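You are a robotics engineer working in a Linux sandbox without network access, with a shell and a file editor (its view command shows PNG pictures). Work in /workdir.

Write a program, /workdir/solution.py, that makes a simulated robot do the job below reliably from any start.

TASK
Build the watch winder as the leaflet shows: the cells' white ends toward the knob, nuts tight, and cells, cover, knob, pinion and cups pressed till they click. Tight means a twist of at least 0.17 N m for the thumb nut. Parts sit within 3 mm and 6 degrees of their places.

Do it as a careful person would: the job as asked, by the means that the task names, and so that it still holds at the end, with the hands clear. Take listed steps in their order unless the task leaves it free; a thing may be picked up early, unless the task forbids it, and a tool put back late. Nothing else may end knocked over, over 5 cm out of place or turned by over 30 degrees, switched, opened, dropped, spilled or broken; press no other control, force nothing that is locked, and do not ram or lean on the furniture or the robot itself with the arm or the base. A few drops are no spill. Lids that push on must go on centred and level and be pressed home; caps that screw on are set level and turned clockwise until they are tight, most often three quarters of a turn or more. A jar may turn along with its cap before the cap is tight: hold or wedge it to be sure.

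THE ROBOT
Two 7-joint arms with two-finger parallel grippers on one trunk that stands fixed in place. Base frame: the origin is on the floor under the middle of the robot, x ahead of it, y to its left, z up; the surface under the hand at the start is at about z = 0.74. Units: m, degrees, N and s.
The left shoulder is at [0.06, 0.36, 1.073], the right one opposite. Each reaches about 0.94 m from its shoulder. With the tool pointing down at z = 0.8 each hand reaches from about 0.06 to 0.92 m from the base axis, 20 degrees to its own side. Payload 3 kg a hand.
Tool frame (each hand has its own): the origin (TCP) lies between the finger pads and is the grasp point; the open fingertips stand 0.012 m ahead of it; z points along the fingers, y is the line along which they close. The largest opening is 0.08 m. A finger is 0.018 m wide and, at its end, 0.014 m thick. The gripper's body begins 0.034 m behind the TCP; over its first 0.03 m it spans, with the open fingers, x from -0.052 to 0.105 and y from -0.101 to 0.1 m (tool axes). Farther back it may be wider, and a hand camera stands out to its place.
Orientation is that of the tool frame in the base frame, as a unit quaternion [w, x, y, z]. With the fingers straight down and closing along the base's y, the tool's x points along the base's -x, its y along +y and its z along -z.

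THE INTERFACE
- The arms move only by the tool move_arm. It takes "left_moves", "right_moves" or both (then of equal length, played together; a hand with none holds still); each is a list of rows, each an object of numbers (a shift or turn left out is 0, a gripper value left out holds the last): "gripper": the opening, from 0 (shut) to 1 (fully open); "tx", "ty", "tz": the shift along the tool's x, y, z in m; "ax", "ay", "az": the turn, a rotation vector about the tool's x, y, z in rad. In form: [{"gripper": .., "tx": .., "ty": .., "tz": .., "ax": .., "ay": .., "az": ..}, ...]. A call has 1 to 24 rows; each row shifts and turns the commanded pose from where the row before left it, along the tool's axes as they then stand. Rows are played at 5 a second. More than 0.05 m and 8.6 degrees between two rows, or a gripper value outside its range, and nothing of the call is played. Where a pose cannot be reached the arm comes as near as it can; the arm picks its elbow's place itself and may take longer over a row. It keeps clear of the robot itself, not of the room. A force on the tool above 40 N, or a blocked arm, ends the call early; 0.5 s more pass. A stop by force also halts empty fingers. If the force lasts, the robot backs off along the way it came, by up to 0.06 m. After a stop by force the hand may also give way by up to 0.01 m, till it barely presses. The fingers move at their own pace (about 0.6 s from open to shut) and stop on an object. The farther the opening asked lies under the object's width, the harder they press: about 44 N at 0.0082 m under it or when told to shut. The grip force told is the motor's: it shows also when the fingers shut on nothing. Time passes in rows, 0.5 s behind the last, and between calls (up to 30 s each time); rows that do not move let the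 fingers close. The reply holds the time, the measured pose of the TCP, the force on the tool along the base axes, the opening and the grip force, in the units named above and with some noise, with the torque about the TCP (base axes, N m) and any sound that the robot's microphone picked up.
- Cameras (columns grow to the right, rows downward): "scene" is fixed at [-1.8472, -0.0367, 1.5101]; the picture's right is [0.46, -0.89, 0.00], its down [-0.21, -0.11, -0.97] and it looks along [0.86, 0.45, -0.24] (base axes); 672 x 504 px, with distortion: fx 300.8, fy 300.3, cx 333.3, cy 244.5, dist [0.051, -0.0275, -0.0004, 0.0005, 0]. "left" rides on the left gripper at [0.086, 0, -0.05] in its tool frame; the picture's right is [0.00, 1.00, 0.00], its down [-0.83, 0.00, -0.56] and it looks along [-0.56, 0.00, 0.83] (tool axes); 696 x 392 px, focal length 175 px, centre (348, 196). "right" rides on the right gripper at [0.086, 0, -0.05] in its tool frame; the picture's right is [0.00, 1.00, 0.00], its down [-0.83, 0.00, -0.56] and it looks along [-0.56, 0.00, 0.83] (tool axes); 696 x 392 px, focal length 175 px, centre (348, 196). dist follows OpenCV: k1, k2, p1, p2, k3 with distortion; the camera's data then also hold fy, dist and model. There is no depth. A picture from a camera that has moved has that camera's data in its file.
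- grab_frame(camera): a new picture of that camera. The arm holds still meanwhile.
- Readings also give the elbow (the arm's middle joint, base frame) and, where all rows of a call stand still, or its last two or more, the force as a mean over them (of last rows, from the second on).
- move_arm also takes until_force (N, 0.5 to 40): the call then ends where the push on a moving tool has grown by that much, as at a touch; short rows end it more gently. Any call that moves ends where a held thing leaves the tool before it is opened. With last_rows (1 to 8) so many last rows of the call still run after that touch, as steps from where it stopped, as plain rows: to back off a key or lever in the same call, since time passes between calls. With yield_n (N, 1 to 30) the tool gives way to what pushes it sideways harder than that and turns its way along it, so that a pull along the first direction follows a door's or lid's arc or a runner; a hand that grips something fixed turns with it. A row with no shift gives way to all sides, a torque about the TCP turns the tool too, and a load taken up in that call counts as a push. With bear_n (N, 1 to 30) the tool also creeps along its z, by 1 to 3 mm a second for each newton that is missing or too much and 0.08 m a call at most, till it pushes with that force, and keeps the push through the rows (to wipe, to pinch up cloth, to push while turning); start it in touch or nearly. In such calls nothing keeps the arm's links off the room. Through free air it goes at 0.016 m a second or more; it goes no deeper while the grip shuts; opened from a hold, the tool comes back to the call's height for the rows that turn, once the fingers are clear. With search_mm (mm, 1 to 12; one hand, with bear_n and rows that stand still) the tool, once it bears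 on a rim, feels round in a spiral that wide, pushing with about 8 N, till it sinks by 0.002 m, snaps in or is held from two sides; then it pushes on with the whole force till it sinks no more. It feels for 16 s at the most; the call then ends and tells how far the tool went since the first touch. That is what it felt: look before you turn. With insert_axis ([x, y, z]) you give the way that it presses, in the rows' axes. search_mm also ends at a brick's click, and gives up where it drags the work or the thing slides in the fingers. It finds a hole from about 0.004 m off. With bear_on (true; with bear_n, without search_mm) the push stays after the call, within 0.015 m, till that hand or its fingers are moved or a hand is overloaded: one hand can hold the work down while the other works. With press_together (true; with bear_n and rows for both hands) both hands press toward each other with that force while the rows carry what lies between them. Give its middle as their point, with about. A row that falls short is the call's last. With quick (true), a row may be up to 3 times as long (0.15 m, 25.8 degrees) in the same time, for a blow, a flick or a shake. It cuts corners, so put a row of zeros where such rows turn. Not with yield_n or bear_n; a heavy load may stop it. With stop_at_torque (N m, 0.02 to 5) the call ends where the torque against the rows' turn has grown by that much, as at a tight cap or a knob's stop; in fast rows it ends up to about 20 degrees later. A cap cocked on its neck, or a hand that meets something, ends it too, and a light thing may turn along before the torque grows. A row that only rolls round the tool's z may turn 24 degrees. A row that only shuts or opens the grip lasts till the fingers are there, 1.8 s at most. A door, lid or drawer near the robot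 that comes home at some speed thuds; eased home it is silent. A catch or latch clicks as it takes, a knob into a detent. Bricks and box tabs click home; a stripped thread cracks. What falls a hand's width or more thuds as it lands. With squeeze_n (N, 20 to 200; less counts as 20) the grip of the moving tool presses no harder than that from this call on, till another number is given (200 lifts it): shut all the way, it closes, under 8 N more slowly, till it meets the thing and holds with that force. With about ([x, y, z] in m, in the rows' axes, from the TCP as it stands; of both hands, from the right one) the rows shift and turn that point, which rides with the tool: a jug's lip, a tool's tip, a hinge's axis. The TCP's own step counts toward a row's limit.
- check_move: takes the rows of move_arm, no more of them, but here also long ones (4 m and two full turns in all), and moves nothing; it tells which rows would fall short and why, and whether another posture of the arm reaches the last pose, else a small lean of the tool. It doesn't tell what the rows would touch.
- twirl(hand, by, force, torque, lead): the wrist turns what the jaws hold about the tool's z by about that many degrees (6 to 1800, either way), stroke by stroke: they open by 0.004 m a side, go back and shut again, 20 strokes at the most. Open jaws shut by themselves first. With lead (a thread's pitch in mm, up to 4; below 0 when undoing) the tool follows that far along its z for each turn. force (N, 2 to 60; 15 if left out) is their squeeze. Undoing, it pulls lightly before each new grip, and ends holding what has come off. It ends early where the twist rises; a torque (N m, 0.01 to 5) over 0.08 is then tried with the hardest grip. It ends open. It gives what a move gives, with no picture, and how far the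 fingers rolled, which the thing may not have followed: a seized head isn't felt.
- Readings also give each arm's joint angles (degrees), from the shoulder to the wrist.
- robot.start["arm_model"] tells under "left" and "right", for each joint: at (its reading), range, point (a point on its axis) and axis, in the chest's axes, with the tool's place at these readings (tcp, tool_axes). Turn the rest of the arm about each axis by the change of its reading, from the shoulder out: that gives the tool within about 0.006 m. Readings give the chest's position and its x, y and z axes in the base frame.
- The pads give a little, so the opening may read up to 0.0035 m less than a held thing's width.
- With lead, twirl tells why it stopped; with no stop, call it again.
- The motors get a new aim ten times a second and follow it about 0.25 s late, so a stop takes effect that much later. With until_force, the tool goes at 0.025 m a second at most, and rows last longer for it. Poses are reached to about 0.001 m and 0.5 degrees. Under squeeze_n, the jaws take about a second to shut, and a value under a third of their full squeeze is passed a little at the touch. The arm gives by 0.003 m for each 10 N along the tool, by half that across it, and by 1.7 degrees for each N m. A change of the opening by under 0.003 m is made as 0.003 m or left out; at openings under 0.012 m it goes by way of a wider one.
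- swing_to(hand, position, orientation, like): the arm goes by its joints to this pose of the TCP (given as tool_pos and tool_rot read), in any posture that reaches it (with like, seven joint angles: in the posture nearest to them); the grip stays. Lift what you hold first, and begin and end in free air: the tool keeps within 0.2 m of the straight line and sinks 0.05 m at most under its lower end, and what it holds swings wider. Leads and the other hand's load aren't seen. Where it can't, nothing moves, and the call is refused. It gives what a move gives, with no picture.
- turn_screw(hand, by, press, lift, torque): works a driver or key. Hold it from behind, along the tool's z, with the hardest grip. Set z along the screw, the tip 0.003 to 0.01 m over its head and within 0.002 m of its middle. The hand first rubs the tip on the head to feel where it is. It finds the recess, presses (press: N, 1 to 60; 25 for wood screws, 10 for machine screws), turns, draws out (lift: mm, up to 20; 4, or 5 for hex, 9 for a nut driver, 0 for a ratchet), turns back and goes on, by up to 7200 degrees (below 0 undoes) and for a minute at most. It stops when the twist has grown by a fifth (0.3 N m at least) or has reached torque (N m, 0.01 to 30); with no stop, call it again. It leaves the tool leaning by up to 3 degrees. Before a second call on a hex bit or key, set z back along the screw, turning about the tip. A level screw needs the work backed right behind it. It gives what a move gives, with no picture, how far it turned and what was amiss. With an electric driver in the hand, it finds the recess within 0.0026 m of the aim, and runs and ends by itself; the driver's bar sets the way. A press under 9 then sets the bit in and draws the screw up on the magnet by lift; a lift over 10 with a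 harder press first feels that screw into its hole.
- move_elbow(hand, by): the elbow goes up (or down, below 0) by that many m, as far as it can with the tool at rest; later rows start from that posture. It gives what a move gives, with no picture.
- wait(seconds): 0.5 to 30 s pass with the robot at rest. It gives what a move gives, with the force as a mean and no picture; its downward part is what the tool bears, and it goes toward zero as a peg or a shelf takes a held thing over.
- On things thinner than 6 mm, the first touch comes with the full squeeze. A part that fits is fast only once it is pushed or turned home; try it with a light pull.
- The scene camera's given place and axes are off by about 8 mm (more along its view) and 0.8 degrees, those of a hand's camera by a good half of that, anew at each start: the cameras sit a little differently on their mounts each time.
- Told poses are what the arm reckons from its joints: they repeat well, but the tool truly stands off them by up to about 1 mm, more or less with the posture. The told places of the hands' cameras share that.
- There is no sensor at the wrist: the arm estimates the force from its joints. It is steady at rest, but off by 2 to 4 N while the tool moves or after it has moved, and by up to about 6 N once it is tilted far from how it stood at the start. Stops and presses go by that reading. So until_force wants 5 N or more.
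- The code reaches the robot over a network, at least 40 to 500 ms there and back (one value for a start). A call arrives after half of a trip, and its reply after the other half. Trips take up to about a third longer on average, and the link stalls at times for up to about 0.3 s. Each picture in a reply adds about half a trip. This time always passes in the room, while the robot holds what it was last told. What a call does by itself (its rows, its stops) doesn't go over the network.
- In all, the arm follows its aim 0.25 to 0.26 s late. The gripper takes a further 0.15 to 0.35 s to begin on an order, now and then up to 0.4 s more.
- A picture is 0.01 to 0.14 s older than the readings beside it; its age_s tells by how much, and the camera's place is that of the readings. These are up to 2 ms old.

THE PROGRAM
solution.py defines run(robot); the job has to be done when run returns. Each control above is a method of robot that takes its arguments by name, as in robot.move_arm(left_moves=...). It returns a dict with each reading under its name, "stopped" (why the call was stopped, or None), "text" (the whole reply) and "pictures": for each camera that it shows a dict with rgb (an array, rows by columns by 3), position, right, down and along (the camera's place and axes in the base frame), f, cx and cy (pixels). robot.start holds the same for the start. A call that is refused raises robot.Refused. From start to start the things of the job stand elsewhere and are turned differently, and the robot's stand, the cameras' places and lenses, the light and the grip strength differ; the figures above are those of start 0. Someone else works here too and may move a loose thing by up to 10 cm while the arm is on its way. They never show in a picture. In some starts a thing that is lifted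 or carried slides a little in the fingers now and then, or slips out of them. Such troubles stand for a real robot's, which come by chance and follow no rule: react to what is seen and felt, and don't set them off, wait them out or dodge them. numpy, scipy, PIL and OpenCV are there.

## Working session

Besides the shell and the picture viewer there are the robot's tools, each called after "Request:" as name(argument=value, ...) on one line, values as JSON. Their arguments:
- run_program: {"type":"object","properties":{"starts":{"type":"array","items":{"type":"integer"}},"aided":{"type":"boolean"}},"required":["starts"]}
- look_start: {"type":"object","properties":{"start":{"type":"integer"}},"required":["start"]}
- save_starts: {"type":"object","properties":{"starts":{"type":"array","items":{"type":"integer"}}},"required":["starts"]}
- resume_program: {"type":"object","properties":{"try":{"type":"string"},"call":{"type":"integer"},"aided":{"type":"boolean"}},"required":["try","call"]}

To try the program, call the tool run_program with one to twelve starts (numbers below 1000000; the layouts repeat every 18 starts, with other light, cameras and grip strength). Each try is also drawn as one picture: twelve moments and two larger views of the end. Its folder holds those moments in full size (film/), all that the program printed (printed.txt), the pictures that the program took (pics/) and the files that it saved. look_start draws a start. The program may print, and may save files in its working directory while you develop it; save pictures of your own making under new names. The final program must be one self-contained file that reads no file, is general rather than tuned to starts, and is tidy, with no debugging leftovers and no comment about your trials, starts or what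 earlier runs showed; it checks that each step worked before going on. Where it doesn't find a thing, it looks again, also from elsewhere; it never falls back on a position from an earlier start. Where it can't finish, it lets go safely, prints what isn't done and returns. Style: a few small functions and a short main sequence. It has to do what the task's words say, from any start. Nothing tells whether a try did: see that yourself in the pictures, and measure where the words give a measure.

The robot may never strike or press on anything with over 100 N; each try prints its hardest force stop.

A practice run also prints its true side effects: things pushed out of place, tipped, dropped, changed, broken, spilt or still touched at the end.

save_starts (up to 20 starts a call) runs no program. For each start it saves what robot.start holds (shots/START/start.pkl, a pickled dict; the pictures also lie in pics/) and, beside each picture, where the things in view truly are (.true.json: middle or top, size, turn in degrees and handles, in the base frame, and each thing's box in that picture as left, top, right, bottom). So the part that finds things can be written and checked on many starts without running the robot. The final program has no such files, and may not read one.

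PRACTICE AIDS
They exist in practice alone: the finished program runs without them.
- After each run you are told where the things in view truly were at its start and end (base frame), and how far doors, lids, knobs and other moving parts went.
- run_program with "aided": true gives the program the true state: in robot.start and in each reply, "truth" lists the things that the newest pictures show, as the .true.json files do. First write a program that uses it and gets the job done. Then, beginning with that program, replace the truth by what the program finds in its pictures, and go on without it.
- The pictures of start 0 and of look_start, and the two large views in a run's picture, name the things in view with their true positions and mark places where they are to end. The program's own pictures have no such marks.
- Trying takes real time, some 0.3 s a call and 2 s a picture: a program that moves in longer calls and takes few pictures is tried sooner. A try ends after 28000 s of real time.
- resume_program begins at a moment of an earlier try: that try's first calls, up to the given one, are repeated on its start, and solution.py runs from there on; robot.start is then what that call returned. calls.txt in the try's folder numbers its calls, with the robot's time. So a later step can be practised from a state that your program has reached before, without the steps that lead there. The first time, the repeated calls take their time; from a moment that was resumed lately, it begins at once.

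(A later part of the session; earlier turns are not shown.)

```bash
cd /workdir; cat src/d_arm.py src/e_bench.py
```

```text
# ---------------------------------------------------------------- the arms

def hand_pose(position, yaw, lean=(0, 0, 0)):
    """The tool pointing down at a yaw, then leaned by a rotation vector in degrees."""
    return pose(position, turn=Rotation.from_rotvec(lean, degrees=True).as_matrix() @ pose(yaw=yaw)[:3, :3] @ DOWN)


def lean_of(tool):
    axis = np.cross([0, 0, -1], tool[:3, 2])
    return unit(axis) * np.degrees(np.arctan2(np.linalg.norm(axis), -tool[2, 2]))


class Arm:
    """An arm with its gripper, its camera and the grasp in which it holds something."""

    def __init__(self, robot, name, side):
        self.robot, self.name, self.side = robot, name, side
        self.shoulder = np.array([0.06, 0.36 * side, 1.073])
        self.parking = hand_pose((0.35, 0.55 * side, 1.05), 0)
        self.mount, self.grasp, self.handled, self.clicked, self.stuck = np.eye(4), None, None, False, False
        self.read(robot.start)

    def read(self, reply):
        w, x, y, z = reply[f"{self.name}_tool_rot"]
        self.tool = pose(reply[f"{self.name}_tool_pos"], turn=Rotation.from_quat([x, y, z, w]).as_matrix())
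        self.opening, self.text = reply[f"{self.name}_grip_width"], reply.get("text", "")
        self.askew = abs(reply[f"{self.name}_joint angles"][2]) > 60 or abs(reply[f"{self.name}_joint angles"][4]) > 120
        self.clicked |= "snap" in self.text

    def call(self, control, **arguments):
        """Runs one of the robot's controls; tells whether nothing stopped the arm."""
        try:
            reply = control(**arguments)
        except self.robot.Refused as refusal:
            raise Trouble(f"the robot refused: {refusal}") from refusal
        self.read(reply)
        if self.grasp and ("left the tool" in self.text or self.opening < 3 * MM):
            self.handled, self.grasp = self.grasp.load, None
            raise Trouble(f"the {self.handled.kind.name} slipped out of the fingers")
        return not reply["stopped"]

    def easy_yaw(self, point):
        """The tool's yaw over a point with the last joint in the middle of its range."""
        return np.degrees(np.arctan2(point[1] - self.shoulder[1], point[0] - self.shoulder[0])) - 45 * self.side

    def wrist_turn(self, tool):
        return wrap(yaw_of(tool[:3, :3] @ DOWN) - self.easy_yaw(tool[:3, 3]))

    def strain(self, tool):
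        """How near a pose is to the limits of the wrist's turn and bend, the stretch and the way across the body; 1 is at them."""
        flange = tool[:3, 3] - 0.2104 * tool[:3, 2] - self.shoulder
        across, along = np.linalg.norm(np.cross(flange, tool[:3, 2])) - 0.088, flange @ tool[:3, 2]
        stretch = np.hypot(across, along)
        bend = np.degrees(np.arctan2(across, along) - np.arccos(min((stretch ** 2 + 0.0476) / (0.7856 * stretch), 1))) - 12
        turn = abs(self.wrist_turn(tool)) + 0.5 * np.linalg.norm(lean_of(tool))
        inward = unit((self.shoulder - tool[:3, 3])[:2]) @ tool[:2, 2]
        return np.maximum([turn / 152, (30 - bend) / 58, inward / 0.38, abs(stretch - 0.468) / 0.24, -self.side * tool[1, 3] / 0.26], 0)

    def path(self, start, target, step):
        """Poses on the straight way to the target, turning the way that the wrist allows."""
        ends = np.array([[*end[:3, 3], self.wrist_turn(end) + self.easy_yaw(end[:3, 3]), *lean_of(end)] for end in (start, target)])
        change = ends[1] - ends[0]
        count = int(max(np.linalg.norm(change[:3]) / step, (abs(change[3]) + np.linalg.norm(change[4:])) / 8)) + 1
        return [hand_pose(state[:3], state[3], state[4:]) for state in np.linspace(*ends, count + 1)]

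    def play(self, rows, **options):
        return self.call(self.robot.move_arm, **{f"{self.name}_moves": rows}, **options)

    def follow(self, stops, step=0.04, opening=None, **options):
        poses, rows = [self.tool], []
        for stop in stops:
            poses += self.path(poses[-1], stop, step)[1:]
        for before, after in zip(poses, poses[1:]):
            shift = np.linalg.inv(before) @ after
            values = [*shift[:3, 3], *Rotation.from_matrix(shift[:3, :3]).as_rotvec()]
            rows.append(dict(zip(("tx", "ty", "tz", "ax", "ay", "az"), map(float, values))))
        if opening is not None:
            rows[0]["gripper"] = opening / 0.08
        return all(self.play(rows[first:first + 24], **options) for first in range(0, len(rows), 24))

    def move(self, target, step=0.04, **options):
        return self.follow([target], step, **options)

    def is_at(self, target, slack):
        return abs(self.tool - target)[:3, 3].max() < slack and abs(self.tool - target).max() < 0.05

    def go(self, target, step=0.04):
        """A move through free air, which has to arrive."""
        if not (self.is_at(target, 3 * MM) or self.move(target, step) and self.is_at(target, 8 * MM)):
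            self.stuck = True
            raise Trouble(f"the {self.name} arm did not get where it was sent")

    def straighten(self):
        """Brings elbow and wrist back to their usual posture, at a place where the tool hardly has to swing for it."""
        ready, self.stuck = hand_pose(self.shoulder + (0.545, 0, 0), 0), False
        self.move(at_height(self.tool, max(self.tool[2, 3], TABLE + 0.2)))
        self.move(raised(ready, -0.04))
        self.call(self.robot.move_elbow, hand=self.name, by=0.3)
        self.call(self.robot.swing_to, hand=self.name, position=ready[:3, 3].tolist(), orientation=[0, 0, 1, 0], like=[0, 0, 0, 118, 0, 62, 0])

    def settle(self, target):
        """Corrects what the joints leave over at the target."""
        for _ in range(5):
            error = abs(self.tool - target)
            if (error[:3, 3] < (0.25 * MM, 0.25 * MM, 0.7 * MM)).all() and error.max() < 0.003 or not self.move(target):
                break

    def sink(self, *stops):
        """Goes down slowly where something unseen might be met; a touch ends it."""
        self.follow(stops, step=5 * MM, until_force=8)
        if self.tool[2, 3] > stops[-1][2, 3] + 2.5 * MM:
            raise Trouble(f"the {self.name} hand met something on its way down")

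    def press(self, goal, force=6):
        """Goes down toward the goal till something bears with the force; returns the height that is left."""
        self.move(raised(goal, -(1 + force * 0.6) * MM), step=2 * MM, until_force=force)
        return self.tool[2, 3] - goal[2, 3]

    def wiggle(self, goal):
        """Feels round for the way into a hole; returns the height that is left."""
        self.play([{}] * 6, bear_n=8, search_mm=3)
        return self.tool[2, 3] - goal[2, 3]

    def grip(self, opening):
        self.play([{"gripper": opening / 0.08}], squeeze_n=200)

    def lift(self, height=0.03):
        target = raised(self.tool, height)
        if not self.move(target, step=10 * MM):
            self.go(target, step=4 * MM)

    def let_go(self):
        self.grasp = None
        self.grip(min(self.opening + 7 * MM, 0.08))
        self.lift()

    def look(self):
        return View(self.robot.grab_frame(camera=self.name)["pictures"][self.name], self)


# ---------------------------------------------------------------- the bench and the ways over it

TRAVEL = TABLE + 0.15
SCATTER = [(0, 0), *circle(16 * MM)[::4], *circle(32 * MM)[::2]]
BEYOND_DOUBT = 70  # evidence that chance does not give in three close views


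class Bench:
    """The arms and what is known of the table and the things on it."""

    def __init__(self, robot):
        self.arms = [Arm(robot, "left", 1), Arm(robot, "right", -1)]
        self.table = self.leaflet = self.base = self.last_grasp = None
        self.rests, self.loose, self.done, self.shunned = [], [], [], []
        self.surveys, self.stocked = 0, False

    def seated(self):
        return [Thing(seat.kind, seat.on(self.base.pose)) for seat in self.done]

    def things(self, but=None):
        return [thing for thing in (self.leaflet, self.base, *self.rests, *self.seated(), *self.loose) if thing and thing is not but]

    def parts(self, kind):
        return [thing for thing in self.loose if thing.kind.upright is kind]

    def missing(self, kind):
        return sum(seat.kind is kind for seat in SEATS[len(self.done):]) - len(self.parts(kind))

    def claimed(self, but=None):
        """The things that leave no room for another one."""
        return [thing for thing in self.things(but) if thing.kind is not BRIDGE_REST]

    def goal(self, grasp, seat):
        """The tool's pose when a grasped part lies in its seat."""
        return seat.on(self.base.pose) @ grasp.offset

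    def loads(self):
        return [Thing(arm.grasp.thing.kind, arm.grasp.load.pose, 2 * MM) for arm in self.arms if arm.grasp]

    def chart(self, views, *bounds):
        return Chart(views, self.table, [self.leaflet, *self.loads()], *bounds)

    def allows(self, arm, tool, opening=0.08, but=None, limit=1.0, margin=3 * MM):
        """Whether the arm reaches the pose with its hand clear of the table and of all things but one."""
        hand = [Thing(kind, tool) for kind in (hand_shape(round(opening / MM)), HOUSING)]
        fingers, housing = (carry(tool, piece.kind.corners)[:, 2].min() - TABLE for piece in hand)
        return (arm.strain(tool).max() < limit and fingers > -1 * MM and housing > 2.5 * MM
                and not any(piece.touches(thing, margin) for piece in hand for thing in self.things(but)))

    def over(self, arm, tool):
        """The pose raised for crossing the table. A load goes low, so that it cannot fall far, and rises near the base."""
        if not arm.grasp:
            return at_height(tool, max(tool[2, 3], TRAVEL))
        points = carry(tool, np.vstack([carry(np.linalg.inv(arm.grasp.offset), arm.grasp.thing.kind.cloud), HOUSING.cloud]))
        top = max(thing.place[2] + thing.kind.height for thing in (self.base, *self.seated()))
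        floor = np.interp(np.linalg.norm((points - self.base.place)[:, :2], axis=1) - BASE.size, (0, 0.06), (top + 0.012, TABLE + 0.05))
        return raised(tool, max(0, (floor - points[:, 2]).max()))

    def travel(self, arm, target, opening=None):
        """Takes the hand up, across and down to the target, with the other arm out of the way."""
        for other in self.arms:
            if other is not arm and target is not arm.parking and apart(other.tool, other.parking) > 0.02:
                self.travel(other, other.parking)
        if arm.stuck or arm.askew and not arm.grasp:
            arm.straighten()
        arm.go(self.over(arm, arm.tool))
        for detour in ([], [pose((0.55 - tool[0, 3], 0, 0)) @ tool for tool in (arm.tool, target)]):
            stops = [at_height(arm.tool, TABLE) if arm.grasp else arm.tool, *detour, target]
            way = [self.over(arm, tool) for start, end in zip(stops, stops[1:]) for tool in arm.path(start, end, 0.04)[1:]]
            if all(self.allows(arm, tool, limit=1.03) for tool in way[:-1]):
                break
        if not arm.follow(way, 0.022 if arm.grasp else 0.048, opening):
            raise Trouble(f"the {arm.name} arm met something on its way")
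        arm.go(way[-1])
        arm.go(target)

    def park(self):
        for arm in self.arms:
            self.travel(arm, arm.parking)


# ---------------------------------------------------------------- looking round

def look_from(bench, arm, tools):
    views = []
    for tool in tools:
        if bench.allows(arm, tool, margin=15 * MM):
            bench.travel(arm, bench.over(arm, tool), opening=0.08)
            if tool[2, 3] < TRAVEL:
                arm.move(tool, step=5 * MM, until_force=8)
            views.append(arm.look())
    return views


def sweep(bench, arm, rows):
    """Views of the arm's half of the table, leaning back for its near edge; each survey takes them from other places."""
    shift = (0, 0.05, -0.04)[bench.surveys % 3]
    return look_from(bench, arm, [hand_pose((x, (y + shift) * arm.side, TABLE + 0.19), 0, (0, 15 * (x < 0.5), 0))
                                  for k, x in enumerate(rows) for y in (0.42, 0.14)[::(-1) ** k]])


def calibrate(bench, arm, marks):
    """Fits the camera's mount to views of large things from several sides."""
    outward = np.append((bench.base.place - arm.shoulder)[:2], 0)
    stretch, outward = min(np.linalg.norm(outward), 0.74), unit(outward)
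    yaw, lean = arm.easy_yaw(bench.base.place) + 45 * arm.side, 20 * np.cross((0, 0, 1), outward)
    plans = [[at_height(hand_pose(arm.shoulder + outward * (stretch - back - more), yaw + turn, lean * leaned), TRAVEL)
              for more, turn, leaned in ((0, -90, 0), (0, 0, 0), (0, 90, 0), (0.08, 0, 0), (0.05, 0, 1))]
             for back in np.arange(0, 0.3, 0.02)]
    views = look_from(bench, arm, max(plans, key=lambda tools: sum(bench.allows(arm, tool, margin=15 * MM) for tool in tools)))
    if len(views) < 3:
        raise Trouble(f"the {arm.name} camera gets too few views of the base")
    for reaches in ((16, 12, 8), (10, 6, 4), (8, 5, 3), (5, 3, 2, 1.5)):
        agreement = refine(marks, views, (5, 5, 0, 0, 0, 3), marks, reaches, mount_play=(5, 5, 5, 1, 1, 1))
    if agreement < 0.4:
        arm.mount = np.eye(4)
        raise Trouble(f"the {arm.name} camera's pictures do not agree")


def locate_base(bench, views):
    """Measures the base anew, and searches the same views for it if it seems to have been moved; returns by how much."""
    trials, blockers = [Thing(BASE_IN_DETAIL, bench.base.pose)], [*bench.seated(), *bench.loose, *bench.loads()]
    ratings = [measure(trials[0], views, blockers, (8, 4, 2, 1.5))]
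    if ratings[0] < 0.5:
        for found in bench.chart(views).find(BASE, [bench.leaflet], 1, least=0.08):
            trials.append(Thing(BASE_IN_DETAIL, found.pose @ pose(yaw=180 * (found.pose[:3, 0] @ bench.base.pose[:3, 0] < 0))))
            ratings.append(measure(trials[1], views, bench.loads()) - 0.05)
    if max(ratings) < 0.35:
        raise Trouble("the base is not where it was")
    before, bench.base.pose = bench.base.pose, trials[np.argmax(ratings)].pose
    return apart(before, bench.base.pose)


def guess(bench, views, kind, *bounds):
    """Ratings and fits of a kind wherever the views show no known thing, the best first."""
    known = bench.claimed() if kind is BRIDGE else bench.things()
    return sorted(Chart(views, bench.table, known, *bounds).guesses(kind, known), key=lambda pair: -pair[0]) if views else []


def guess_on_top(bench, views, thing):
    """Ratings and fits of a part on the large things near its supposed place, level or aslant; clutter there lowers the ratings."""
    kind, known = thing.kind.upright, bench.things()
    supports = [other for other in known if other.kind in SUPPORTS and other.touches(Thing(kind, at_height(thing.pose, other.place[2])), 0.045)]
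    others = [other for other in known if other not in supports]
    chart = Chart(views, bench.table, others, *around(thing, 0.045))
    for level in [other.place[2] + other.kind.solids[0].corners[-1, 2] - TABLE for other in supports]:
        spots = [spot for posture in kind.postures for rim in (0, 4) for _, spot in chart.matches(posture, others, 1 + (rim == 0), level, rim)]
        spots += [Thing(kind, pose((*thing.place[:2] + offset, TABLE + level))) for offset in SCATTER if kind.round]
        for trial in [trial for spot in spots for trial in turns_of(spot.kind, spot.pose)]:
            refine([trial], views, (4, 4, 2, 4, 4, 0 if trial.kind.round else 10), known, (12, 8, 5, 3) if kind.size > 0.03 else (8, 5, 3))
            refine([trial], views, (3, 3, 3, 8, 8, 0 if trial.kind.round else 5), known, (5, 3, 2, 1.5))
            if (any(trial.touches(other, 3 * MM) for other in supports) and not any(trial.touches(other, -3 * MM) for other in known)
                    and carry(trial.pose, trial.kind.corners)[:, 2].min() > TABLE - 3 * MM):
                yield evidence(trial, views, known) - 40, trial


def around(thing, reach):
    return thing.place[:2] - thing.kind.size - reach, thing.place[:2] + thing.kind.size + reach


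def look_round(bench, thing):
    """Close views of a thing from three sides."""
    arm = min(bench.arms, key=lambda arm: arm.strain(hand_pose(thing.place, arm.easy_yaw(thing.place))).max())
    inward, views = unit((arm.shoulder - thing.place) * (1, 1, 0)), []
    for turn in (-100, 0, 100):
        tools = [at_height(hand_pose(thing.place + inward * back, arm.easy_yaw(thing.place) + turn), TABLE + height)
                 for height in (0.07, 0.11, 0.16) for back in (0, 0.04, 0.08, 0.12)]
        views += look_from(bench, arm, [tool for tool in tools if bench.allows(arm, tool, margin=15 * MM)][:1])
    return views


def inspect(bench, places):
    """Looks closely for a part at up to four of the places, till it is seen beyond doubt, and notes how it lies."""
    tried, fits = [], [(0, None)]
    for thing in places:
        if len(tried) < 4 and all(apart(thing.pose, other.pose) > 0.04 for other in tried) and max(fit[0] for fit in fits) < BEYOND_DOUBT:
            tried.append(thing)
            views = look_round(bench, thing)
            bench.loose = [other for other in bench.loose if other is not thing]
            fits += guess(bench, views, thing.kind.upright, *around(thing, 0.045))
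            if views and max(fit[0] for fit in fits) < BEYOND_DOUBT:
                fits += guess_on_top(bench, views, thing)
    bench.loose += filter(None, [max(fits, key=lambda fit: fit[0])[1]])


def recover(bench, views, kind):
    """Seeks a missing part where it was last handled, and then where the views make it likeliest."""
    handled = [arm.handled for arm in bench.arms if arm.handled and arm.handled.kind.upright is kind and arm.handled not in bench.loose]
    inspect(bench, handled + [part for _, part in guess(bench, views, kind)])


def take_stock(bench, views, kinds):
    """Finds the table, the leaflet, the base, the rests and the parts of the given kinds afresh, large things first."""
    bench.table, bench.leaflet = Chart(views, high=(1.2, 0.64)).table()
    chart = bench.chart(views)
    found = chart.find(BASE, [bench.leaflet], 1, least=0.08)
    if not found:
        raise Trouble("the base is not to be seen")
    bench.base, bench.loose = found[0], []
    turn_to_front(bench.base, views)
    bench.rests = chart.find(CELL_REST, [bench.leaflet, bench.base], 1)
    for kind in kinds:
        bench.loose += chart.find(kind, bench.claimed(), bench.missing(kind))
    bench.rests += [Thing(BRIDGE_REST, at_height(bridge.pose, TABLE)) for bridge in bench.parts(BRIDGE)]


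def update_stock(bench, views):
    chart = bench.chart(views)
    locate_base(bench, views)
    for thing in bench.loose:
        track(bench, thing, chart.nearest(thing))
    bench.rests = [rest for rest in bench.rests if rest.kind is BRIDGE_REST] + chart.find(CELL_REST, [bench.leaflet, bench.base], 1)


def survey(bench):
    """Looks over the whole table: the near half first, which tells where the leaflet stands."""
    bench.surveys += 1
    views = [view for arm in bench.arms for view in sweep(bench, arm, (0.4, 0.58))]
    if not bench.stocked:
        bench.table, bench.leaflet = Chart(views, high=(1.2, 0.64)).table()
    views += [view for arm in bench.arms[::-1] for view in sweep(bench, arm, (0.71, 0.82))]
    if bench.stocked:
        update_stock(bench, views)
    else:
        take_stock(bench, views, (BRIDGE, CUP, LARGE_GEAR))
        for arm in bench.arms:
            calibrate(bench, arm, [bench.base, *bench.loose])
        take_stock(bench, views, PARTS)
        bench.stocked = True
    for kind in PARTS:
        for _ in range(bench.missing(kind)):
            recover(bench, views, kind)


def track(bench, thing, views):
    """Measures a loose thing anew, and searches round its place if it seems to have been moved."""
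    others, trial = [*bench.things(but=thing), *bench.loads()], Thing(thing.kind, thing.pose)
    agreement = measure(trial, views, others)
    if agreement < 0.5:
        for found in bench.chart(views, *around(thing, 0.125)).find(thing.kind, bench.claimed(but=thing), 1):
            if measure(found, views, others) > agreement + 0.1:
                trial, agreement = found, 1
    if agreement > 0.3:
        thing.pose = pose(trial.place, turn=thing.pose[:3, :3]) if thing.kind.round and not thing.perched else trial.pose


def update_around(bench, view, place):
    for thing in bench.loose:
        if np.linalg.norm(thing.place - place) < 0.14 and view.frames(view.project(thing.place), 10):
            track(bench, thing, [view])
```

```bash
cd /workdir; cat src/f_plans.py
```

```text
# ---------------------------------------------------------------- choosing grasps and places

SLANTS = list(itertools.product((0, 6.5, -6.5), (0, 15, -15, 30, -30), (0, 10, -10, 20, -20, 30, -30, 42, -42, 52, -52)))
LEANS = (-35, 52)  # as far as the hand can lean either way with the fingertips at the table
DRAGGED = (box(224, 110, 0, 40), box(20, 40, 0, 40, 0, -57))


@dataclass(eq=False)
class Grasp:
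    """An arm's hold on a thing: the tool's pose in the thing's frame and the width between the pads."""

    arm: Arm
    thing: Thing
    offset: np.ndarray
    width: float

    @property
    def tool(self):
        return self.thing.pose @ self.offset

    @property
    def load(self):
        return Thing(self.thing.kind, self.arm.tool @ np.linalg.inv(self.offset))


def effort(arm, tool):
    return (arm.strain(tool) ** 4).sum() + 5 * abs(tool[2, 1]) + 0.3 * (apart(arm.tool, arm.parking) < 0.02)


def leaned(place, yaw, lean, aside=0):
    """A tool moved aside along its x and leaned about its closing axis, raised so that the fingers' corners come no lower."""
    turn = np.radians(lean)
    lift = (12 * np.cos(turn) + 9 * abs(np.sin(turn)) - 12) * MM
    return raised(hand_pose(np.array(place) * MM, yaw) @ twist((aside * MM, 0, 0, 0, turn, 0)), lift)


def grasps(bench, thing, slants=((0, 0, 0),)):
    """The grasps that reach the thing and are clear of all else, the square and easy ones first."""
    kind, grip = thing.kind, max(thing.kind.grip, 17.5 * thing.perched)
    for aside, skew, lean in slants:
        offsets = [leaned((0, kind.middle[1] / MM * (yaw % 180 == 0), grip), yaw + skew, lean, aside)
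                   for yaw in range(0, 360, 15 if kind.round else 90)]
        choices = [Grasp(arm, thing, offset, kind.width(offset[:3, 1])) for arm in bench.arms for offset in offsets]
        for grasp in sorted(choices, key=lambda grasp: effort(grasp.arm, grasp.tool)):
            if (grasp.width < 0.065 and bench.allows(grasp.arm, grasp.tool, grasp.width + 10 * MM, but=thing)
                    and not Thing(HOUSING, grasp.tool).touches(thing, 3 * MM)):
                yield grasp


def seatings(bench, grasp, seat):
    """The turns of a grasped part at which the arm reaches its seat with the fingers across the base, easiest first."""
    tools = {turn: seat.on(bench.base.pose) @ pose(yaw=turn) @ grasp.offset for turn in range(0, 360, seat.kind.period or 15)}
    return sorted((effort(grasp.arm, tool), turn) for turn, tool in tools.items()
                  if grasp.arm.strain(tool).max() < 1 and (seat.kind in WATCHES or abs(tool[:3, 1] @ bench.base.pose[:3, 1]) > 0.999))


def direct_grasp(bench, parts, seat):
    """The easiest upright grasp that takes one of the parts to the seat, if there is one."""
    rated = [(effort(grasp.arm, grasp.tool) + cost, grasp)
             for part in parts if not (part.kind.tilt or part.perched)
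             for grasp in grasps(bench, part) for cost, _ in seatings(bench, grasp, seat)[:1]]
    return min(rated, key=lambda pair: pair[0])[1] if rated else None


def turning_grasps(bench, thing):
    """The grasps that lean toward a toppled thing's top, the widest turns first."""
    kind = thing.kind
    slants = [(-3 * np.sign(lean), 0, lean) for lean in (LEANS if kind.round else (*LEANS, -20, 37))]
    return [grasp for grasp in grasps(bench, thing, slants)
            if kind.round or grasp.offset[1, 2] > 0.1 or kind.period == 180 and grasp.offset[1, 2] < -0.1]


def free_spots(bench, thing, others):
    """Places on the table with room for the thing and the fingers, the nearest first."""
    spots = np.array(list(itertools.product(np.arange(0.3, 0.85, 0.015), np.arange(-0.55, 0.55, 0.015), [TABLE])))
    spots = spots[bench.table.holds(spots + (0, 0, 0.01), -thing.kind.size - 0.03)]
    room = cKDTree(np.vstack([carry(other.pose, other.kind.cloud)[:, :2] for other in others])).query(spots[:, :2])[0]
    for other in others:
        room[other.kind.solids[0].holds(carry(np.linalg.inv(other.pose), spots), 5 * MM)] = 0
    shortfall = np.maximum(thing.kind.corners[:, 1].max() + 0.045 - room, 0)
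    order = np.argsort(np.linalg.norm(spots - thing.place, axis=1) + 30 * shortfall)
    return spots[order[shortfall[order] < 0.03]]


def stopover(bench, grasp, seat=None, keep_clear=(), tipped=np.eye(4)):
    """A pose on the table to which the grasp can take its thing, and from which that can go to its seat."""
    arm, kind, others = grasp.arm, grasp.thing.kind, [*bench.things(but=grasp.thing), *bench.shunned, *keep_clear]
    takers = [other for other in bench.arms if not seat or reaches_over(other, seat.on(bench.base.pose)[:3, 3])]
    for spot in free_spots(bench, grasp.thing, others):
        if any(reaches_over(other, spot, 0.9) for other in takers):
            places = [pose(spot, yaw) @ tipped for yaw in range(0, 360, 30)]
            for place in sorted(places, key=lambda place: effort(arm, place @ grasp.offset))[:8]:
                if (bench.allows(arm, place @ grasp.offset, grasp.width + 10 * MM, but=grasp.thing, limit=0.95, margin=8 * MM)
                        and not any(Thing(kind, place).touches(other, 15 * MM) for other in others)):
                    was, grasp.thing.pose = grasp.thing.pose, place
                    onward = not seat or (turning_grasps(bench, grasp.thing) if kind.tilt else direct_grasp(bench, [grasp.thing], seat))
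                    grasp.thing.pose = was
                    if onward:
                        return place
    return None


def turnover(bench, grasp):
    """A pose on the table at which the hand leans as far as it can the other way, and so stands its toppled thing up."""
    tipped = leaned((0, 0, 15), 0, LEANS[int(grasp.offset[2, 0] < 0)]) @ np.linalg.inv(grasp.offset)
    return stopover(bench, grasp, tipped=raised(tipped, max(0, -carry(tipped, grasp.thing.kind.corners)[:, 2].min())))


def reaches_over(arm, point, limit=0.99):
    return arm.strain(hand_pose(point + (0, 0, 0.02), arm.easy_yaw(point))).max() < limit


def workable(bench, base, spare=0.0):
    """Whether a base in this pose leaves an upright hand room and reach at each seat and at the bridge."""
    places = np.array([seat.on(base)[:3, 3] for seat in SEATS])
    feet = carry(np.linalg.inv(bench.leaflet.pose), places) * (1, 1, 0)
    hands = [thing.pose @ leaned((0, 0, BRIDGE.grip), 0, 0) for thing in bench.loose if thing.kind is BRIDGE]
    return (not LEAFLET.solids[0].holds(feet, 0.077 + spare).any()
            and all(any(reaches_over(arm, place, 0.98 - spare / 0.24) for arm in bench.arms) for place in places)
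            and not any(Thing(piece, hand).touches(Thing(BASE, base), 5 * MM + spare / 2)
                        for hand in hands for piece in (HOUSING, hand_shape(42))))


def base_route(bench):
    """Poses along which to slide the base to a workable place, and the loose things that lie in that way."""
    start, others = np.array([*bench.base.place[:2], yaw_of(bench.base.pose)]), bench.things(but=bench.base)
    points = np.vstack([carry(other.pose, other.kind.cloud) for other in others])
    owners = np.repeat(np.arange(len(others)), [len(other.kind.cloud) for other in others])
    near = (np.linalg.norm(points - bench.base.place, axis=1) < 0.35) & (points[:, 2] < TABLE + 0.04)
    points, owners, best = points[near], owners[near], (np.inf, None, None)
    for change in itertools.product(np.arange(-0.15, 0.01, 0.01), np.arange(-0.1, 0.11, 0.02), range(-90, 91, 10)):
        cost = np.linalg.norm(np.multiply(change, (1, 1, 0.0015)))
        if cost < best[0]:
            route = [pose((x, y, TABLE), yaw) for x, y, yaw in np.linspace(start, start + change, 9)[1:]]
            swept = np.any([solid.holds(carry(np.linalg.inv(step), points), 8 * MM) for step in route for solid in DRAGGED], 0)
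            in_way = [others[owner] for owner in set(owners[swept])]
            cost += sum(0.1 if thing in bench.loose and thing.kind is not BRIDGE else np.inf for thing in in_way)
            if cost < best[0] and workable(bench, route[-1], spare=0.012):
                best = cost, route, in_way
    if not best[1]:
        raise Trouble("there is no room to draw the base within reach")
    return best[1:]


def base_grasp(bench, route):
    """A grasp of the base, by the motor's pocket and the front edge, that can follow the route."""
    for lean, yaw, arm in itertools.product((0, 3, -3, 6, -6), (0, 180), bench.arms):
        offset = leaned((0, -23.5, BASE.grip + 6 - 12), yaw, lean) @ pose((0, 0, -6 * MM))
        if all(bench.allows(arm, step @ offset, 0.071, but=bench.base) for step in (bench.base.pose, *route)):
            return Grasp(arm, bench.base, offset, 0.0625)
    raise Trouble("no hand gets hold of the base")
```

```bash
cd /workdir; cat src/g_steps.py; cat dev/log.py dev/x5.py dev/x7.py dev/build.sh
```

```text
# ---------------------------------------------------------------- taking and setting down

def unmoved(before, after):
    return apart(before, after) < 6 * MM and abs(before - after).max() < 0.1


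def approach(bench, grasp):
    """Looks at a thing twice on the way down to it; tells whether it lies as the grasp was chosen for."""
    arm, thing, chosen, views = grasp.arm, grasp.thing, grasp.tool, []
    for height in (TRAVEL, chosen[2, 3] + 55 * MM):
        bench.travel(arm, at_height(grasp.tool, height), opening=grasp.width + 10 * MM)
        views.append(arm.look())
        update_around(bench, views[-1], thing.place)
        if not unmoved(chosen, grasp.tool):
            return False
    if measure(thing, views[-1:], bench.things(but=thing)) < 0.3:
        bench.loose.remove(thing)
        raise Trouble(f"the {thing.kind.name} is not where it was")
    if thing.kind in WATCHES and not turn_to_crown(thing, views):
        turn_to_crown(thing, views + look_round(bench, thing))
        bench.travel(arm, views[-1].tool, opening=grasp.width + 10 * MM)
    return unmoved(chosen, grasp.tool) and bench.allows(arm, grasp.tool, grasp.width + 10 * MM, but=thing, limit=1.03, margin=0)


def pick(bench, grasp):
    """Takes a thing up; tells whether it was there to be taken in that grasp."""
    arm, thing = grasp.arm, grasp.thing
    arm.handled = thing
    if not approach(bench, grasp):
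        return False
    bench.loose.remove(thing)
    arm.sink(raised(grasp.tool, 35 * MM), grasp.tool)
    arm.settle(grasp.tool)
    arm.grip(0)
    if not min(map(thing.kind.width, np.eye(3)[:2])) - 4.5 * MM < arm.opening < grasp.width + 2.5 * MM:
        arm.let_go()
        raise Trouble(f"the fingers did not close on the {thing.kind.name}")
    held = np.linalg.inv(grasp.offset)
    held[[0, 2], 3] = carry(np.linalg.inv(arm.tool), thing.place)[[0, 2]]
    grasp.offset, arm.grasp = np.linalg.inv(held), grasp
    arm.lift(0.02)
    return True


def set_down(bench, grasp, place):
    arm, thing, goal = grasp.arm, grasp.thing, place @ grasp.offset
    bench.travel(arm, bench.over(arm, goal))
    update_around(bench, arm.look(), place[:3, 3])
    if any(Thing(thing.kind, place).touches(other, 5 * MM) for other in bench.things()):
        raise Trouble(f"the place for the {thing.kind.name} is taken")
    arm.move(raised(goal, -0.5 * MM), step=4 * MM, until_force=6)
    if arm.tool[2, 3] > goal[2, 3] + 9 * MM:
        bench.shunned.append(Thing(thing.kind, place))
        raise Trouble(f"the {thing.kind.name} met something on its way down")
    arm.let_go()
    thing.pose = place
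    bench.loose.append(thing)


def shift(bench, thing, seat=None, keep_clear=()):
    """Moves a thing to a free place on the table; if no hand gets at it, its nearest neighbour goes first."""
    nearest = sorted(bench.loose, key=lambda other: apart(other.pose, thing.pose))
    for other in [other for other in nearest[:3] if apart(other.pose, thing.pose) < 0.1 + other.kind.size]:
        for grasp in itertools.islice(grasps(bench, other, SLANTS), 4):
            place = stopover(bench, grasp, seat, keep_clear) if other is thing else stopover(bench, grasp, None, [other, *keep_clear])
            if place is not None:
                if pick(bench, grasp):
                    set_down(bench, grasp, place)
                return
    raise Trouble(f"no hand can bring the {thing.kind.name} nearer")


def stand_up(bench, thing, seat):
    """Turns a toppled thing back by about a right angle and looks how it has come to lie."""
    for grasp in turning_grasps(bench, thing):
        place = turnover(bench, grasp)
        if place is not None:
            if pick(bench, grasp):
                set_down(bench, grasp, place)
                inspect(bench, [thing])
            return
    shift(bench, thing, seat)


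def take(bench, seat):
    """Takes up a part in a grasp that brings it to its seat, by way of other places if need be."""
    for _ in range(12):
        parts = bench.parts(seat.kind)
        if not parts:
            raise Trouble(f"the {seat.kind.name} is not to be seen")
        grasp = direct_grasp(bench, parts, seat)
        if not grasp:
            part = min(parts, key=lambda part: apart(part.pose, seat.on(bench.base.pose)))
            (stand_up if part.kind.tilt else shift)(bench, part, seat)
        elif pick(bench, grasp):
            return grasp
    raise Trouble(f"the {seat.kind.name} could not be taken up")


def drag_base(bench, route):
    """Slides the base along the route by its motor pocket and its front edge."""
    grasp = base_grasp(bench, route)
    arm = grasp.arm
    for height in (TRAVEL, TABLE + 0.07):
        bench.travel(arm, at_height(grasp.tool, height), opening=grasp.width + 8.5 * MM)
        if locate_base(bench, [arm.look()]) > 10 * MM:
            return
    arm.settle(raised(grasp.tool, 35 * MM))
    if arm.press(raised(grasp.tool, 4 * MM)) > 0 and arm.wiggle(grasp.tool) > 4 * MM:
        raise Trouble("the finger did not find the motor's pocket")
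    arm.move(at_height(arm.tool, grasp.tool[2, 3]))
    arm.grip(0)
    for step in route:
        if not arm.move(step @ grasp.offset, step=8 * MM):
            break
    bench.base.pose = at_height(pose(grasp.load.place, yaw_of(grasp.load.pose)), TABLE)
    arm.let_go()
    bench.travel(arm, at_height(arm.tool, TRAVEL))
    locate_base(bench, [arm.look()])


def bring_base_in_reach(bench):
    for _ in range(8):
        if workable(bench, bench.base.pose):
            return
        route, in_way = base_route(bench)
        if in_way:
            shift(bench, in_way[0], keep_clear=[Thing(BASE, step) for step in route])
        else:
            drag_base(bench, route)
    raise Trouble("the base is still out of reach")


# ---------------------------------------------------------------- fitting

def aim(bench, grasp, seat):
    """Brings a held part down over its seat, measuring the base on the way."""
    arm = grasp.arm
    for _ in range(3):
        turns = seatings(bench, grasp, seat)
        if not turns:
            break
        grasp.offset, bench.last_grasp = pose(yaw=turns[0][1]) @ grasp.offset, grasp
        bench.travel(arm, bench.over(arm, bench.goal(grasp, seat)))
        if locate_base(bench, [arm.look()]) < 6 * MM:
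            arm.sink(raised(bench.goal(grasp, seat), (seat.guide + 12) * MM))
            view = arm.look()
            check_hold(grasp, view)
            if locate_base(bench, [view]) < 6 * MM:
                return
    raise Trouble(f"the {seat.kind.name} does not get to its seat")


def check_hold(grasp, view):
    """Makes up for a part having slid down in the fingers."""
    load = grasp.load
    if refine([load], [view], (0.4, 0.4, 4, 0, 0, 0), reaches=(6, 3, 2, 1.5)) < 0.15:
        raise Trouble(f"the {load.kind.name} sits askew in the fingers")
    slide = grasp.load.place[2] - load.place[2]
    if slide > 1.5 * MM:
        grasp.offset = raised(grasp.offset, slide)


def insert(arm, seat, goal):
    """Feels a held part onto its guide and pushes it down; a nut is left on top of its thread."""
    hung, arm.clicked = (seat.stop + 3) * MM, False
    for _ in range(3):
        arm.settle(raised(goal, (seat.guide + 3) * MM))
        height = arm.press(goal)
        if height > hung:
            height = arm.wiggle(goal)
        if height < hung:
            break
    else:
        raise Trouble(f"the {seat.kind.name} does not go in")
    if seat.kind is not NUT and (seat.click or height > 1.5 * MM) and not arm.clicked:
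        arm.press(at_height(arm.tool, goal[2, 3]), 12 if seat.kind.shiny else 24)


def press_home(arm, seat, goal):
    """Presses a part with the shut fingertips till it clicks."""
    top = at_height(goal, TABLE + (seat.place[2] + seat.click + 12) * MM)
    arm.grip(0)
    arm.settle(raised(top, 12 * MM))
    height = arm.press(top)
    if height < (seat.stop + 2) * MM:
        height = arm.press(top, 26)
    arm.lift()
    if not arm.clicked and height > 1 * MM:
        raise Trouble(f"the {seat.kind.name} does not click")


def screw_down(arm, goal):
    """Spins a nut down in strokes over the wrist's whole range, and tightens it by the twist."""
    roll, rows = 23.9, 11
    start = hand_pose(goal[:3, 3] + (0, 0, 1.5 * MM), arm.easy_yaw(goal[:3, 3]) + roll * rows / 2)
    arm.grasp = None
    for _ in range(8):
        arm.grip(0.03)
        arm.play([{"az": -np.radians(roll)}] * max(1, round((roll * rows / 2 - arm.wrist_turn(arm.tool)) / roll)))
        arm.move(start)
        arm.settle(start)
        arm.play([{"gripper": 0}] + [{"az": np.radians(roll), "tz": roll / 360 * MM}] * rows, squeeze_n=25)
    arm.grip(0.03)
    arm.play([{"az": -np.radians(roll)}] * 5)
    stops = 0
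    for _ in range(5):
        arm.settle(hand_pose(start[:3, 3], arm.easy_yaw(goal[:3, 3])))
        arm.call(arm.robot.twirl, hand=arm.name, by=720, force=60, torque=0.25, lead=1)
        stops += "torque asked" in arm.text
        if stops == 2:
            return
    raise Trouble("the thumb nut does not come tight")


def seen_in_seat(bench, arm, seat, least):
    """The part that the arm's camera sees in or just over a seat, if there is one."""
    part = Thing(seat.kind, raised(seat.on(bench.base.pose), seat.stop / 3 * MM))
    if refine([part], [arm.look()], (1, 1, 3, 0, 0, 0), [bench.base, *bench.seated()], (5, 3, 2, 1.5)) > least:
        return part
    return None


def confirm(bench, arm, seat):
    """Looks whether a part that has been let go lies in its seat; one that stands high counts as loose again."""
    part = seen_in_seat(bench, arm, seat, 0.25)
    if not part:
        raise Trouble(f"the {seat.kind.name} is not in its seat")
    if part.place[2] > TABLE + (seat.place[2] + 3.5) * MM:
        bench.loose.append(part)
        raise Trouble(f"the {seat.kind.name} stands too high")


def left_in_seat(bench, seat):
    """Whether an earlier attempt has left a missing part in its seat; the hand stays over it."""
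    grasp = bench.last_grasp
    if not (grasp and bench.missing(seat.kind)):
        return False
    bench.travel(grasp.arm, raised(bench.goal(grasp, seat), (seat.stop + 40) * MM), opening=grasp.width + 10 * MM)
    locate_base(bench, [grasp.arm.look()])
    grasp.arm.clicked = False
    return bool(seen_in_seat(bench, grasp.arm, seat, 0.4))


def fit(bench, seat):
    """Takes a part, puts it in its seat and makes it fast."""
    if not left_in_seat(bench, seat):
        grasp = take(bench, seat)
        aim(bench, grasp, seat)
        insert(grasp.arm, seat, bench.goal(grasp, seat))
    arm, goal = bench.last_grasp.arm, bench.goal(bench.last_grasp, seat)
    if seat.kind is NUT:
        screw_down(arm, goal)
    arm.let_go()
    if seat.click and not arm.clicked:
        press_home(arm, seat, goal)
    if not arm.clicked:
        confirm(bench, arm, seat)
    bench.done.append(seat)
    bench.last_grasp = None


# ---------------------------------------------------------------- the job

def free_hands(bench):
    """Sets down whatever a hand still holds."""
    for arm in bench.arms:
        if arm.grasp:
            place = stopover(bench, arm.grasp)
            if place is None:
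                raise Trouble(f"there is no room to set the {arm.grasp.thing.kind.name} down")
            arm.lift()
            thing = arm.grasp.thing
            set_down(bench, arm.grasp, place)
            inspect(bench, [thing])


def persist(bench, step, *arguments, attempts=8):
    """Runs a step with free hands; if it fails, again after a new look round."""
    for attempt in range(attempts):
        try:
            free_hands(bench)
            if attempt or not bench.surveys:
                survey(bench)
            return step(bench, *arguments)
        except (Trouble, ValueError, IndexError, cv2.error) as trouble:
            print(f"Attempt {attempt + 1}: {trouble}.")
    raise Trouble("the attempts are used up")


def run(robot):
    bench = Bench(robot)
    try:
        persist(bench, bring_base_in_reach)
        for seat in SEATS:
            persist(bench, fit, seat)
        print("The watch winder is built.")
    except Trouble as trouble:
        print(f"Stopped: {trouble}. Not fitted: {', '.join(seat.kind.name for seat in SEATS[len(bench.done):])}.")
    try:
        persist(bench, Bench.park, attempts=3)
    except Trouble:
        print("The arms are not parked.")


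# ======== development logging
import pickle, re, time, os
np.set_printoptions(precision=2,suppress=True,linewidth=200)
LOG=open('log.txt','w'); T0=time.time(); DEV=dict(n=0,clock=0,truth=[],views=[],bench=None,seen={})
def log(*a): print(*a,file=LOG); LOG.flush()
def pstr(T): return np.r_[T[:3,3]*1000,Rotation.from_matrix(T[:3,:3]).as_euler('xyz',degrees=True)].round(1)
def _extra(t): return ' | '.join(l for l in t.split('\n') if not re.match(r'(left|right|clock|chest)',l)).replace("the force on the tool changed by as much as was asked; the commanded pose now lies on the row's line, as far along as the tool got",'TOUCH')[:400]
_call=Arm.call
def _call2(self,control,**kw):
    def ctl(**kw):
        r=control(**kw); DEV['n']+=1; DEV['clock']=r['clock']; h=self.name; rows=kw.get(h+'_moves')
        w,x,y,z=r[h+'_tool_rot']; T=pose(r[h+'_tool_pos'],turn=Rotation.from_quat([x,y,z,w]).as_matrix())
        o={k:v for k,v in kw.items() if not k.endswith('_moves') and k!='hand'}
        log(f"    #{DEV['n']} {r['clock']:.1f} {h[0]} {len(rows) if rows else '-'}{o or ''} {(T[:3,3]*1000).round(1)} yaw {yaw_of(T[:3,:3]@DOWN):.1f} lean {np.linalg.norm(lean_of(T)):.1f} j {[round(j) for j in r[h+'_joint angles']]} F {[round(f) for f in r[h+'_contact_force']]} w {r[h+'_grip_width']*1000:.1f} g {r[h+'_grasp_force']} {_extra(r['text'])}")
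        return r
    return _call(self,ctl,**kw)
Arm.call=_call2
def _look(self):
    r=self.robot.grab_frame(camera=self.name); DEV['n']+=1; pic=r['pictures'][self.name]; v=View(pic,self); v.n=DEV['n']; v.truth=r.get('truth') or []
    b=DEV['bench']; g=self.grasp
    rec=dict(n=v.n,arm=self.name,pic={k:x for k,x in pic.items() if k!='rgb'},tool=self.tool,opening=self.opening,mount=self.mount,truth=v.truth,held=g and (g.thing.kind.name,g.offset),state=_state(b))
    with open('views.pkl','ab') as f: pickle.dump(rec,f)
    if not DEV.get('saved') is None or True: cv2.imwrite(f'v{v.n}.png',pic['rgb'][:,:,::-1])
    DEV['view']=v; log(f'    #{v.n} look {self.name}'); return v
Arm.look=_look
def _kn(k): return k.name+(f'#{k.upright.postures.index(k)}' if k.tilt else '')
def _state(b):
    return dict(done=len(b.done),surveys=b.surveys,mounts=[a.mount.round(7).tolist() for a in b.arms],table=b.table and b.table.corners.round(4).tolist(),
        things=[(_kn(t.kind),t.pose.round(6).tolist()) for t in (b.leaflet,b.base,*b.rests,*b.loose) if t],
        held=[a.grasp and (_kn(a.grasp.thing.kind),a.grasp.offset.round(6).tolist(),a.grasp.width) for a in b.arms])
NAMES={'base':'winder base','bridge':'brass bridge','cover':'cell cover','cup':'watch cup','pinion':'red pinion','knob':'speed knob'}
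def _true(view,kind,p):
    c=[t for t in view.truth if t['name']==NAMES.get(kind.name,kind.name)]
    if not c: return 'no truth'
    t=min(c,key=lambda t:np.linalg.norm(np.array(t['centre'][:2])-p[:2,3]))
    d=p[:3,:3].T@(np.array([*t['centre'][:2],t['foot_top_z'][0]])-p[:3,3])*1000
    return f"true {d.round(1)} h {(t['foot_top_z'][1]-t['foot_top_z'][0])*1000:.0f} dyaw {wrap(t['yaw']-yaw_of(p),kind.period or 360) if kind.period else 0:.0f} tilt {t['tilt']}"
def _wrap(name,before=None,after=None):
    f=globals()[name]
    def g(*a,**k):
        if before: before(*a,**k)
        try: r=f(*a,**k)
        except Trouble as e: log(f'  !{name}: {e}'); raise
        except Exception as e:
            import traceback; log(f'  !{name}: CRASH',traceback.format_exc()); raise
        if after: after(r,*a,**k)
        return r
    globals()[name]=g
def _fit_before(b,seat):
    log(f"FIT {SEATS.index(seat)} {seat.kind.name} call {DEV['n']} clock {DEV['clock']:.0f} real {time.time()-T0:.0f}")
    with open('states.txt','a') as f: f.write(repr((DEV['n'],_state(b)))+'\n')
_wrap('fit',_fit_before)
_wrap('take_stock',None,lambda r,b,views,kinds: log(' stock',pstr(b.base.pose),len(b.loose),'of',len(SEATS)-len(b.done),' '.join(f'{_kn(t.kind)}{(t.place[:2]*1000).round()}' for t in b.loose)))
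_wrap('update_stock',None,lambda r,b,views: log(' stock',pstr(b.base.pose),len(b.loose),'of',len(SEATS)-len(b.done),' '.join(f'{_kn(t.kind)}{(t.place[:2]*1000).round()}' for t in b.loose)))
_wrap('left_in_seat',None,lambda r,b,seat: r and log(' LEFT IN SEAT'))
_wrap('calibrate',None,lambda r,b,arm,marks: log(' mount',arm.name,pstr(arm.mount)))
_wrap('approach',lambda b,g: log(f' approach {_kn(g.thing.kind)} {g.arm.name} {pstr(g.thing.pose)} lean {np.linalg.norm(lean_of(g.tool)):.0f} strain {g.arm.strain(g.tool)}'),
      lambda r,b,g: log('  there',r,_kn(g.thing.kind),pstr(g.thing.pose),'agree %.2f'%measure(Thing(g.thing.kind,g.thing.pose),[DEV['view']],b.things(but=g.thing),(1.5,)),_true(DEV['view'],g.thing.kind,g.thing.pose)))
def _insp0(b,ts): DEV['i0']=DEV['n']; DEV['l0']=[x for x in b.loose if x not in ts]
def _insp(r,b,ts):
    f=[x for x in b.loose if x not in DEV['l0']]; t=ts[0] if ts else None
    if t: log(f" INSPECT {DEV['i0']} {DEV['n']} {_kn(t.kind)} {pstr(t.pose)[:2]} ->",*([_kn(f[0].kind),pstr(f[0].pose),_true(DEV['view'],t.kind,f[0].pose)] if f else ['nothing',_true(DEV['view'],t.kind,t.pose)]))
_wrap('inspect',_insp0,_insp)
_wrap('set_down',lambda b,g,p: log(f' set_down {g.thing.kind.name} {pstr(p)}'))
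_wrap('drag_base',lambda b,route: log(' drag',pstr(b.base.pose),pstr(route[-1])))
_wrap('locate_base',None,lambda r,b,views: log('  base moved %.1f'%(r*1000),pstr(b.base.pose)[[0,1,5]],'agree %.2f'%measure(Thing(BASE,b.base.pose),views,[*b.seated(),*b.loose,*b.loads()],(1.5,)),_true(views[-1],BASE,b.base.pose)))
def _hold(grasp,view):
    t=grasp.load; p=t.pose; a=refine([t],[view],(2,2,2,4,4,0 if t.kind.round else 2),(),(5,3,2,1.5))
    D=np.linalg.inv(view.tool); d=(D[:3,:3]@(t.place-p[:3,3]))*1000; r=D[:3,:3]@Rotation.from_matrix(t.pose[:3,:3]@p[:3,:3].T).as_rotvec(degrees=True)
    log('  hold agree %.2f'%a,d.round(1),r.round(1),_true(view,t.kind,p))
_wrap('check_hold',_hold)
def _seated(r,bench,arm,seat):
    v=DEV['view']; home=seat.on(bench.base.pose); t=Thing(seat.kind,home); a=refine([t],[v],(1,1,3,2,2,0 if t.kind.round else 2),[bench.base,*bench.seated()])
    if seat.kind in WATCHES: turn_to_crown(t,[v])
    log('  SEATED',seat.kind.name,'click',arm.clicked,'agree %.2f'%a,pstr(np.linalg.inv(home)@t.pose),_true(v,seat.kind,home))
_wrap('confirm',None,_seated)
_st=Arm.straighten
def _st2(self): log('  straighten',self.name); _st(self)
Arm.straighten=_st2
for _n,_sig in (('press',0),('wiggle',0)):
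    def _mk(n,f):
        def g(self,goal,*a,**k):
            r=f(self,goal,*a,**k); log(f'  {n}{a}{k or ""} h {r*1000:.1f} off {((self.tool-goal)[:2,3]*1000).round(1)} click {self.clicked}'); return r
        return g
    setattr(Arm,_n,_mk(_n,getattr(Arm,_n)))
_binit=Bench.__init__
def _binit2(self,robot):
    _binit(self,robot); DEV['bench']=self
    if 'STATE' in globals():
        DEV['n'],s=STATE; KD={_kn(k):k for u in[BASE,LEAFLET,CELL_REST,BRIDGE_REST,*PARTS] for k in u.postures}; c=np.array(s['table']); self.table=Solid(c[:4]/MM,c[4:]/MM,edges=''); self.surveys=s['surveys']; self.stocked=True
        for a,m,h in zip(self.arms,s['mounts'],s['held']):
            a.mount=np.array(m); a.grasp=h and Grasp(a,Thing(KD[h[0]],np.eye(4)),np.array(h[1]),h[2])
        for n,p in s['things']:
            t=Thing(KD[n],np.array(p))
            if n=='leaflet': self.leaflet=t
            elif n=='base': self.base=t
            elif 'rest' in n: self.rests.append(t)
            else: self.loose.append(t)
        self.done=SEATS[:s['done']]
Bench.__init__=_binit2
if 'STATE' in globals():
    def run(robot):
        bench=Bench(robot)
        for seat in SEATS[len(bench.done):globals().get('UNTIL',99)]: persist(bench,fit,seat)

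# ======== development: deliberate drops
DROP=dict(p=0.15,left=None,grasp=None,rng=None,count={})
_play=Arm.play
def _play2(self,rows,**o):
    g=self.grasp
    if DROP['rng'] is None: DROP['rng']=np.random.default_rng(int(self.robot.start['left_tool_pos'][0]*1e4)+globals().get('SEED',0))
    if g and g is not DROP['grasp']:
        k=len(DEV['bench'].done); DROP['grasp']=g; DROP['left']=DROP['rng'].integers(2,16) if DROP['rng'].random()<DROP['p'] and DROP['count'].get(k,0)<2 else None
    if g and DROP['left'] is not None and not o:
        i=DROP['left']; DROP['left']-=len(rows)
        if i<len(rows):
            DROP['left']=None; T=self.tool.copy()
            for r in rows[:i+3]: T=T@twist(np.array([r.get(a,0) for a in('tx','ty','tz','ax','ay','az')]))
            load=Thing(g.thing.kind,at_height(T@np.linalg.inv(g.offset),TABLE+0.005))
            if len(DEV['bench'].done)<8 and g.thing.kind is not COVER or not load.touches(DEV['bench'].base,0.01) and not BASE.solids[0].holds(carry(np.linalg.inv(DEV['bench'].base.pose),load.place),0.01):
                rows=[dict(r) for r in rows[:i+4]]; rows[i]['gripper']=min(1,(self.opening+0.006)/0.08); k=len(DEV['bench'].done); DROP['count'][k]=DROP['count'].get(k,0)+1
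                self.grasp=None; _play(self,rows); self.handled=Thing(g.thing.kind,self.tool@np.linalg.inv(g.offset)); log('  FAKE left the tool',g.thing.kind.name,pstr(self.tool@np.linalg.inv(g.offset)))
                raise Trouble(f'the {g.thing.kind.name} was dropped')
    return _play(self,rows,**o)
Arm.play=_play2

# ======== development: drop parts on other things and look at them
def run(robot):
    bench=Bench(robot); rng=np.random.default_rng(int(robot.start['left_tool_pos'][0]*1e4))
    persist(bench,lambda b:None)
    kinds=[CELL,CELL,KNOB,MOTOR,PINION,SMALL_GEAR,SMALL_GEAR,LARGE_GEAR,SPACER,SPACER,NUT,NUT,CUP,COVER,GOLD_WATCH]; rng.shuffle(kinds)
    rest=[r for r in bench.rests if r.kind is CELL_REST][0]; br=bench.parts(BRIDGE)[0]; u=lambda a:rng.uniform(-a,a)
    T=[('cellrest',rest.pose,(45+u(20),u(14))),('bridge',br.pose,(70+u(30),u(25))),('base',bench.base.pose,(70+u(25),u(40))),('bridge',br.pose,(-60+u(30),u(25))),
       ('base',bench.base.pose,(-70+u(25),u(40))),('cellrest',rest.pose,(-50+u(20),u(14))),('base',bench.base.pose,(u(15),u(40)))]
    for name,frame,(x,y) in T:
        P=carry(frame,np.array([x,y,0])*MM); P[2]=TABLE
        for kind in list(kinds):
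            if kind in (COVER,CUP,GOLD_WATCH) and name=='cellrest': continue
            opts=[(g,pose(P,yaw)@g.offset) for part in bench.parts(kind) for g in itertools.islice(grasps(bench,part),6) for yaw in rng.permutation(12)*30]
            opts=[(g,t) for g,t in opts if g.arm.strain(bench.over(g.arm,t)).max()<0.95 and bench.allows(g.arm,at_height(t,TABLE+0.1),margin=0.01)]
            if not opts: continue
            kinds.remove(kind); g,t=opts[0]; arm=g.arm
            try:
                if not pick(bench,g): continue
                bench.travel(arm,bench.over(arm,t)); load=g.load; arm.grasp=None; arm.grip(min(0.08,arm.opening+6*MM)); arm.lift()
                n0=DEV['n']; look_round(bench,Thing(kind,pose(P+(0,0,0.03 if name=='base' else 0.012))))
                log(f' PERCH {n0} {DEV["n"]} |{kind.name}|{name}|{load.place.round(4).tolist()}')
            except Trouble as e:
                log(' TROUBLE',e); arm.grasp=None
            break
    bench.park()
#!/bin/sh
# build.sh [extra files]: solution.py = src + extras
cd /workdir && cat src/*.py "$@" > solution.py && python3 -c "import ast;ast.parse(open('/workdir/solution.py').read())" && wc -l solution.py
```

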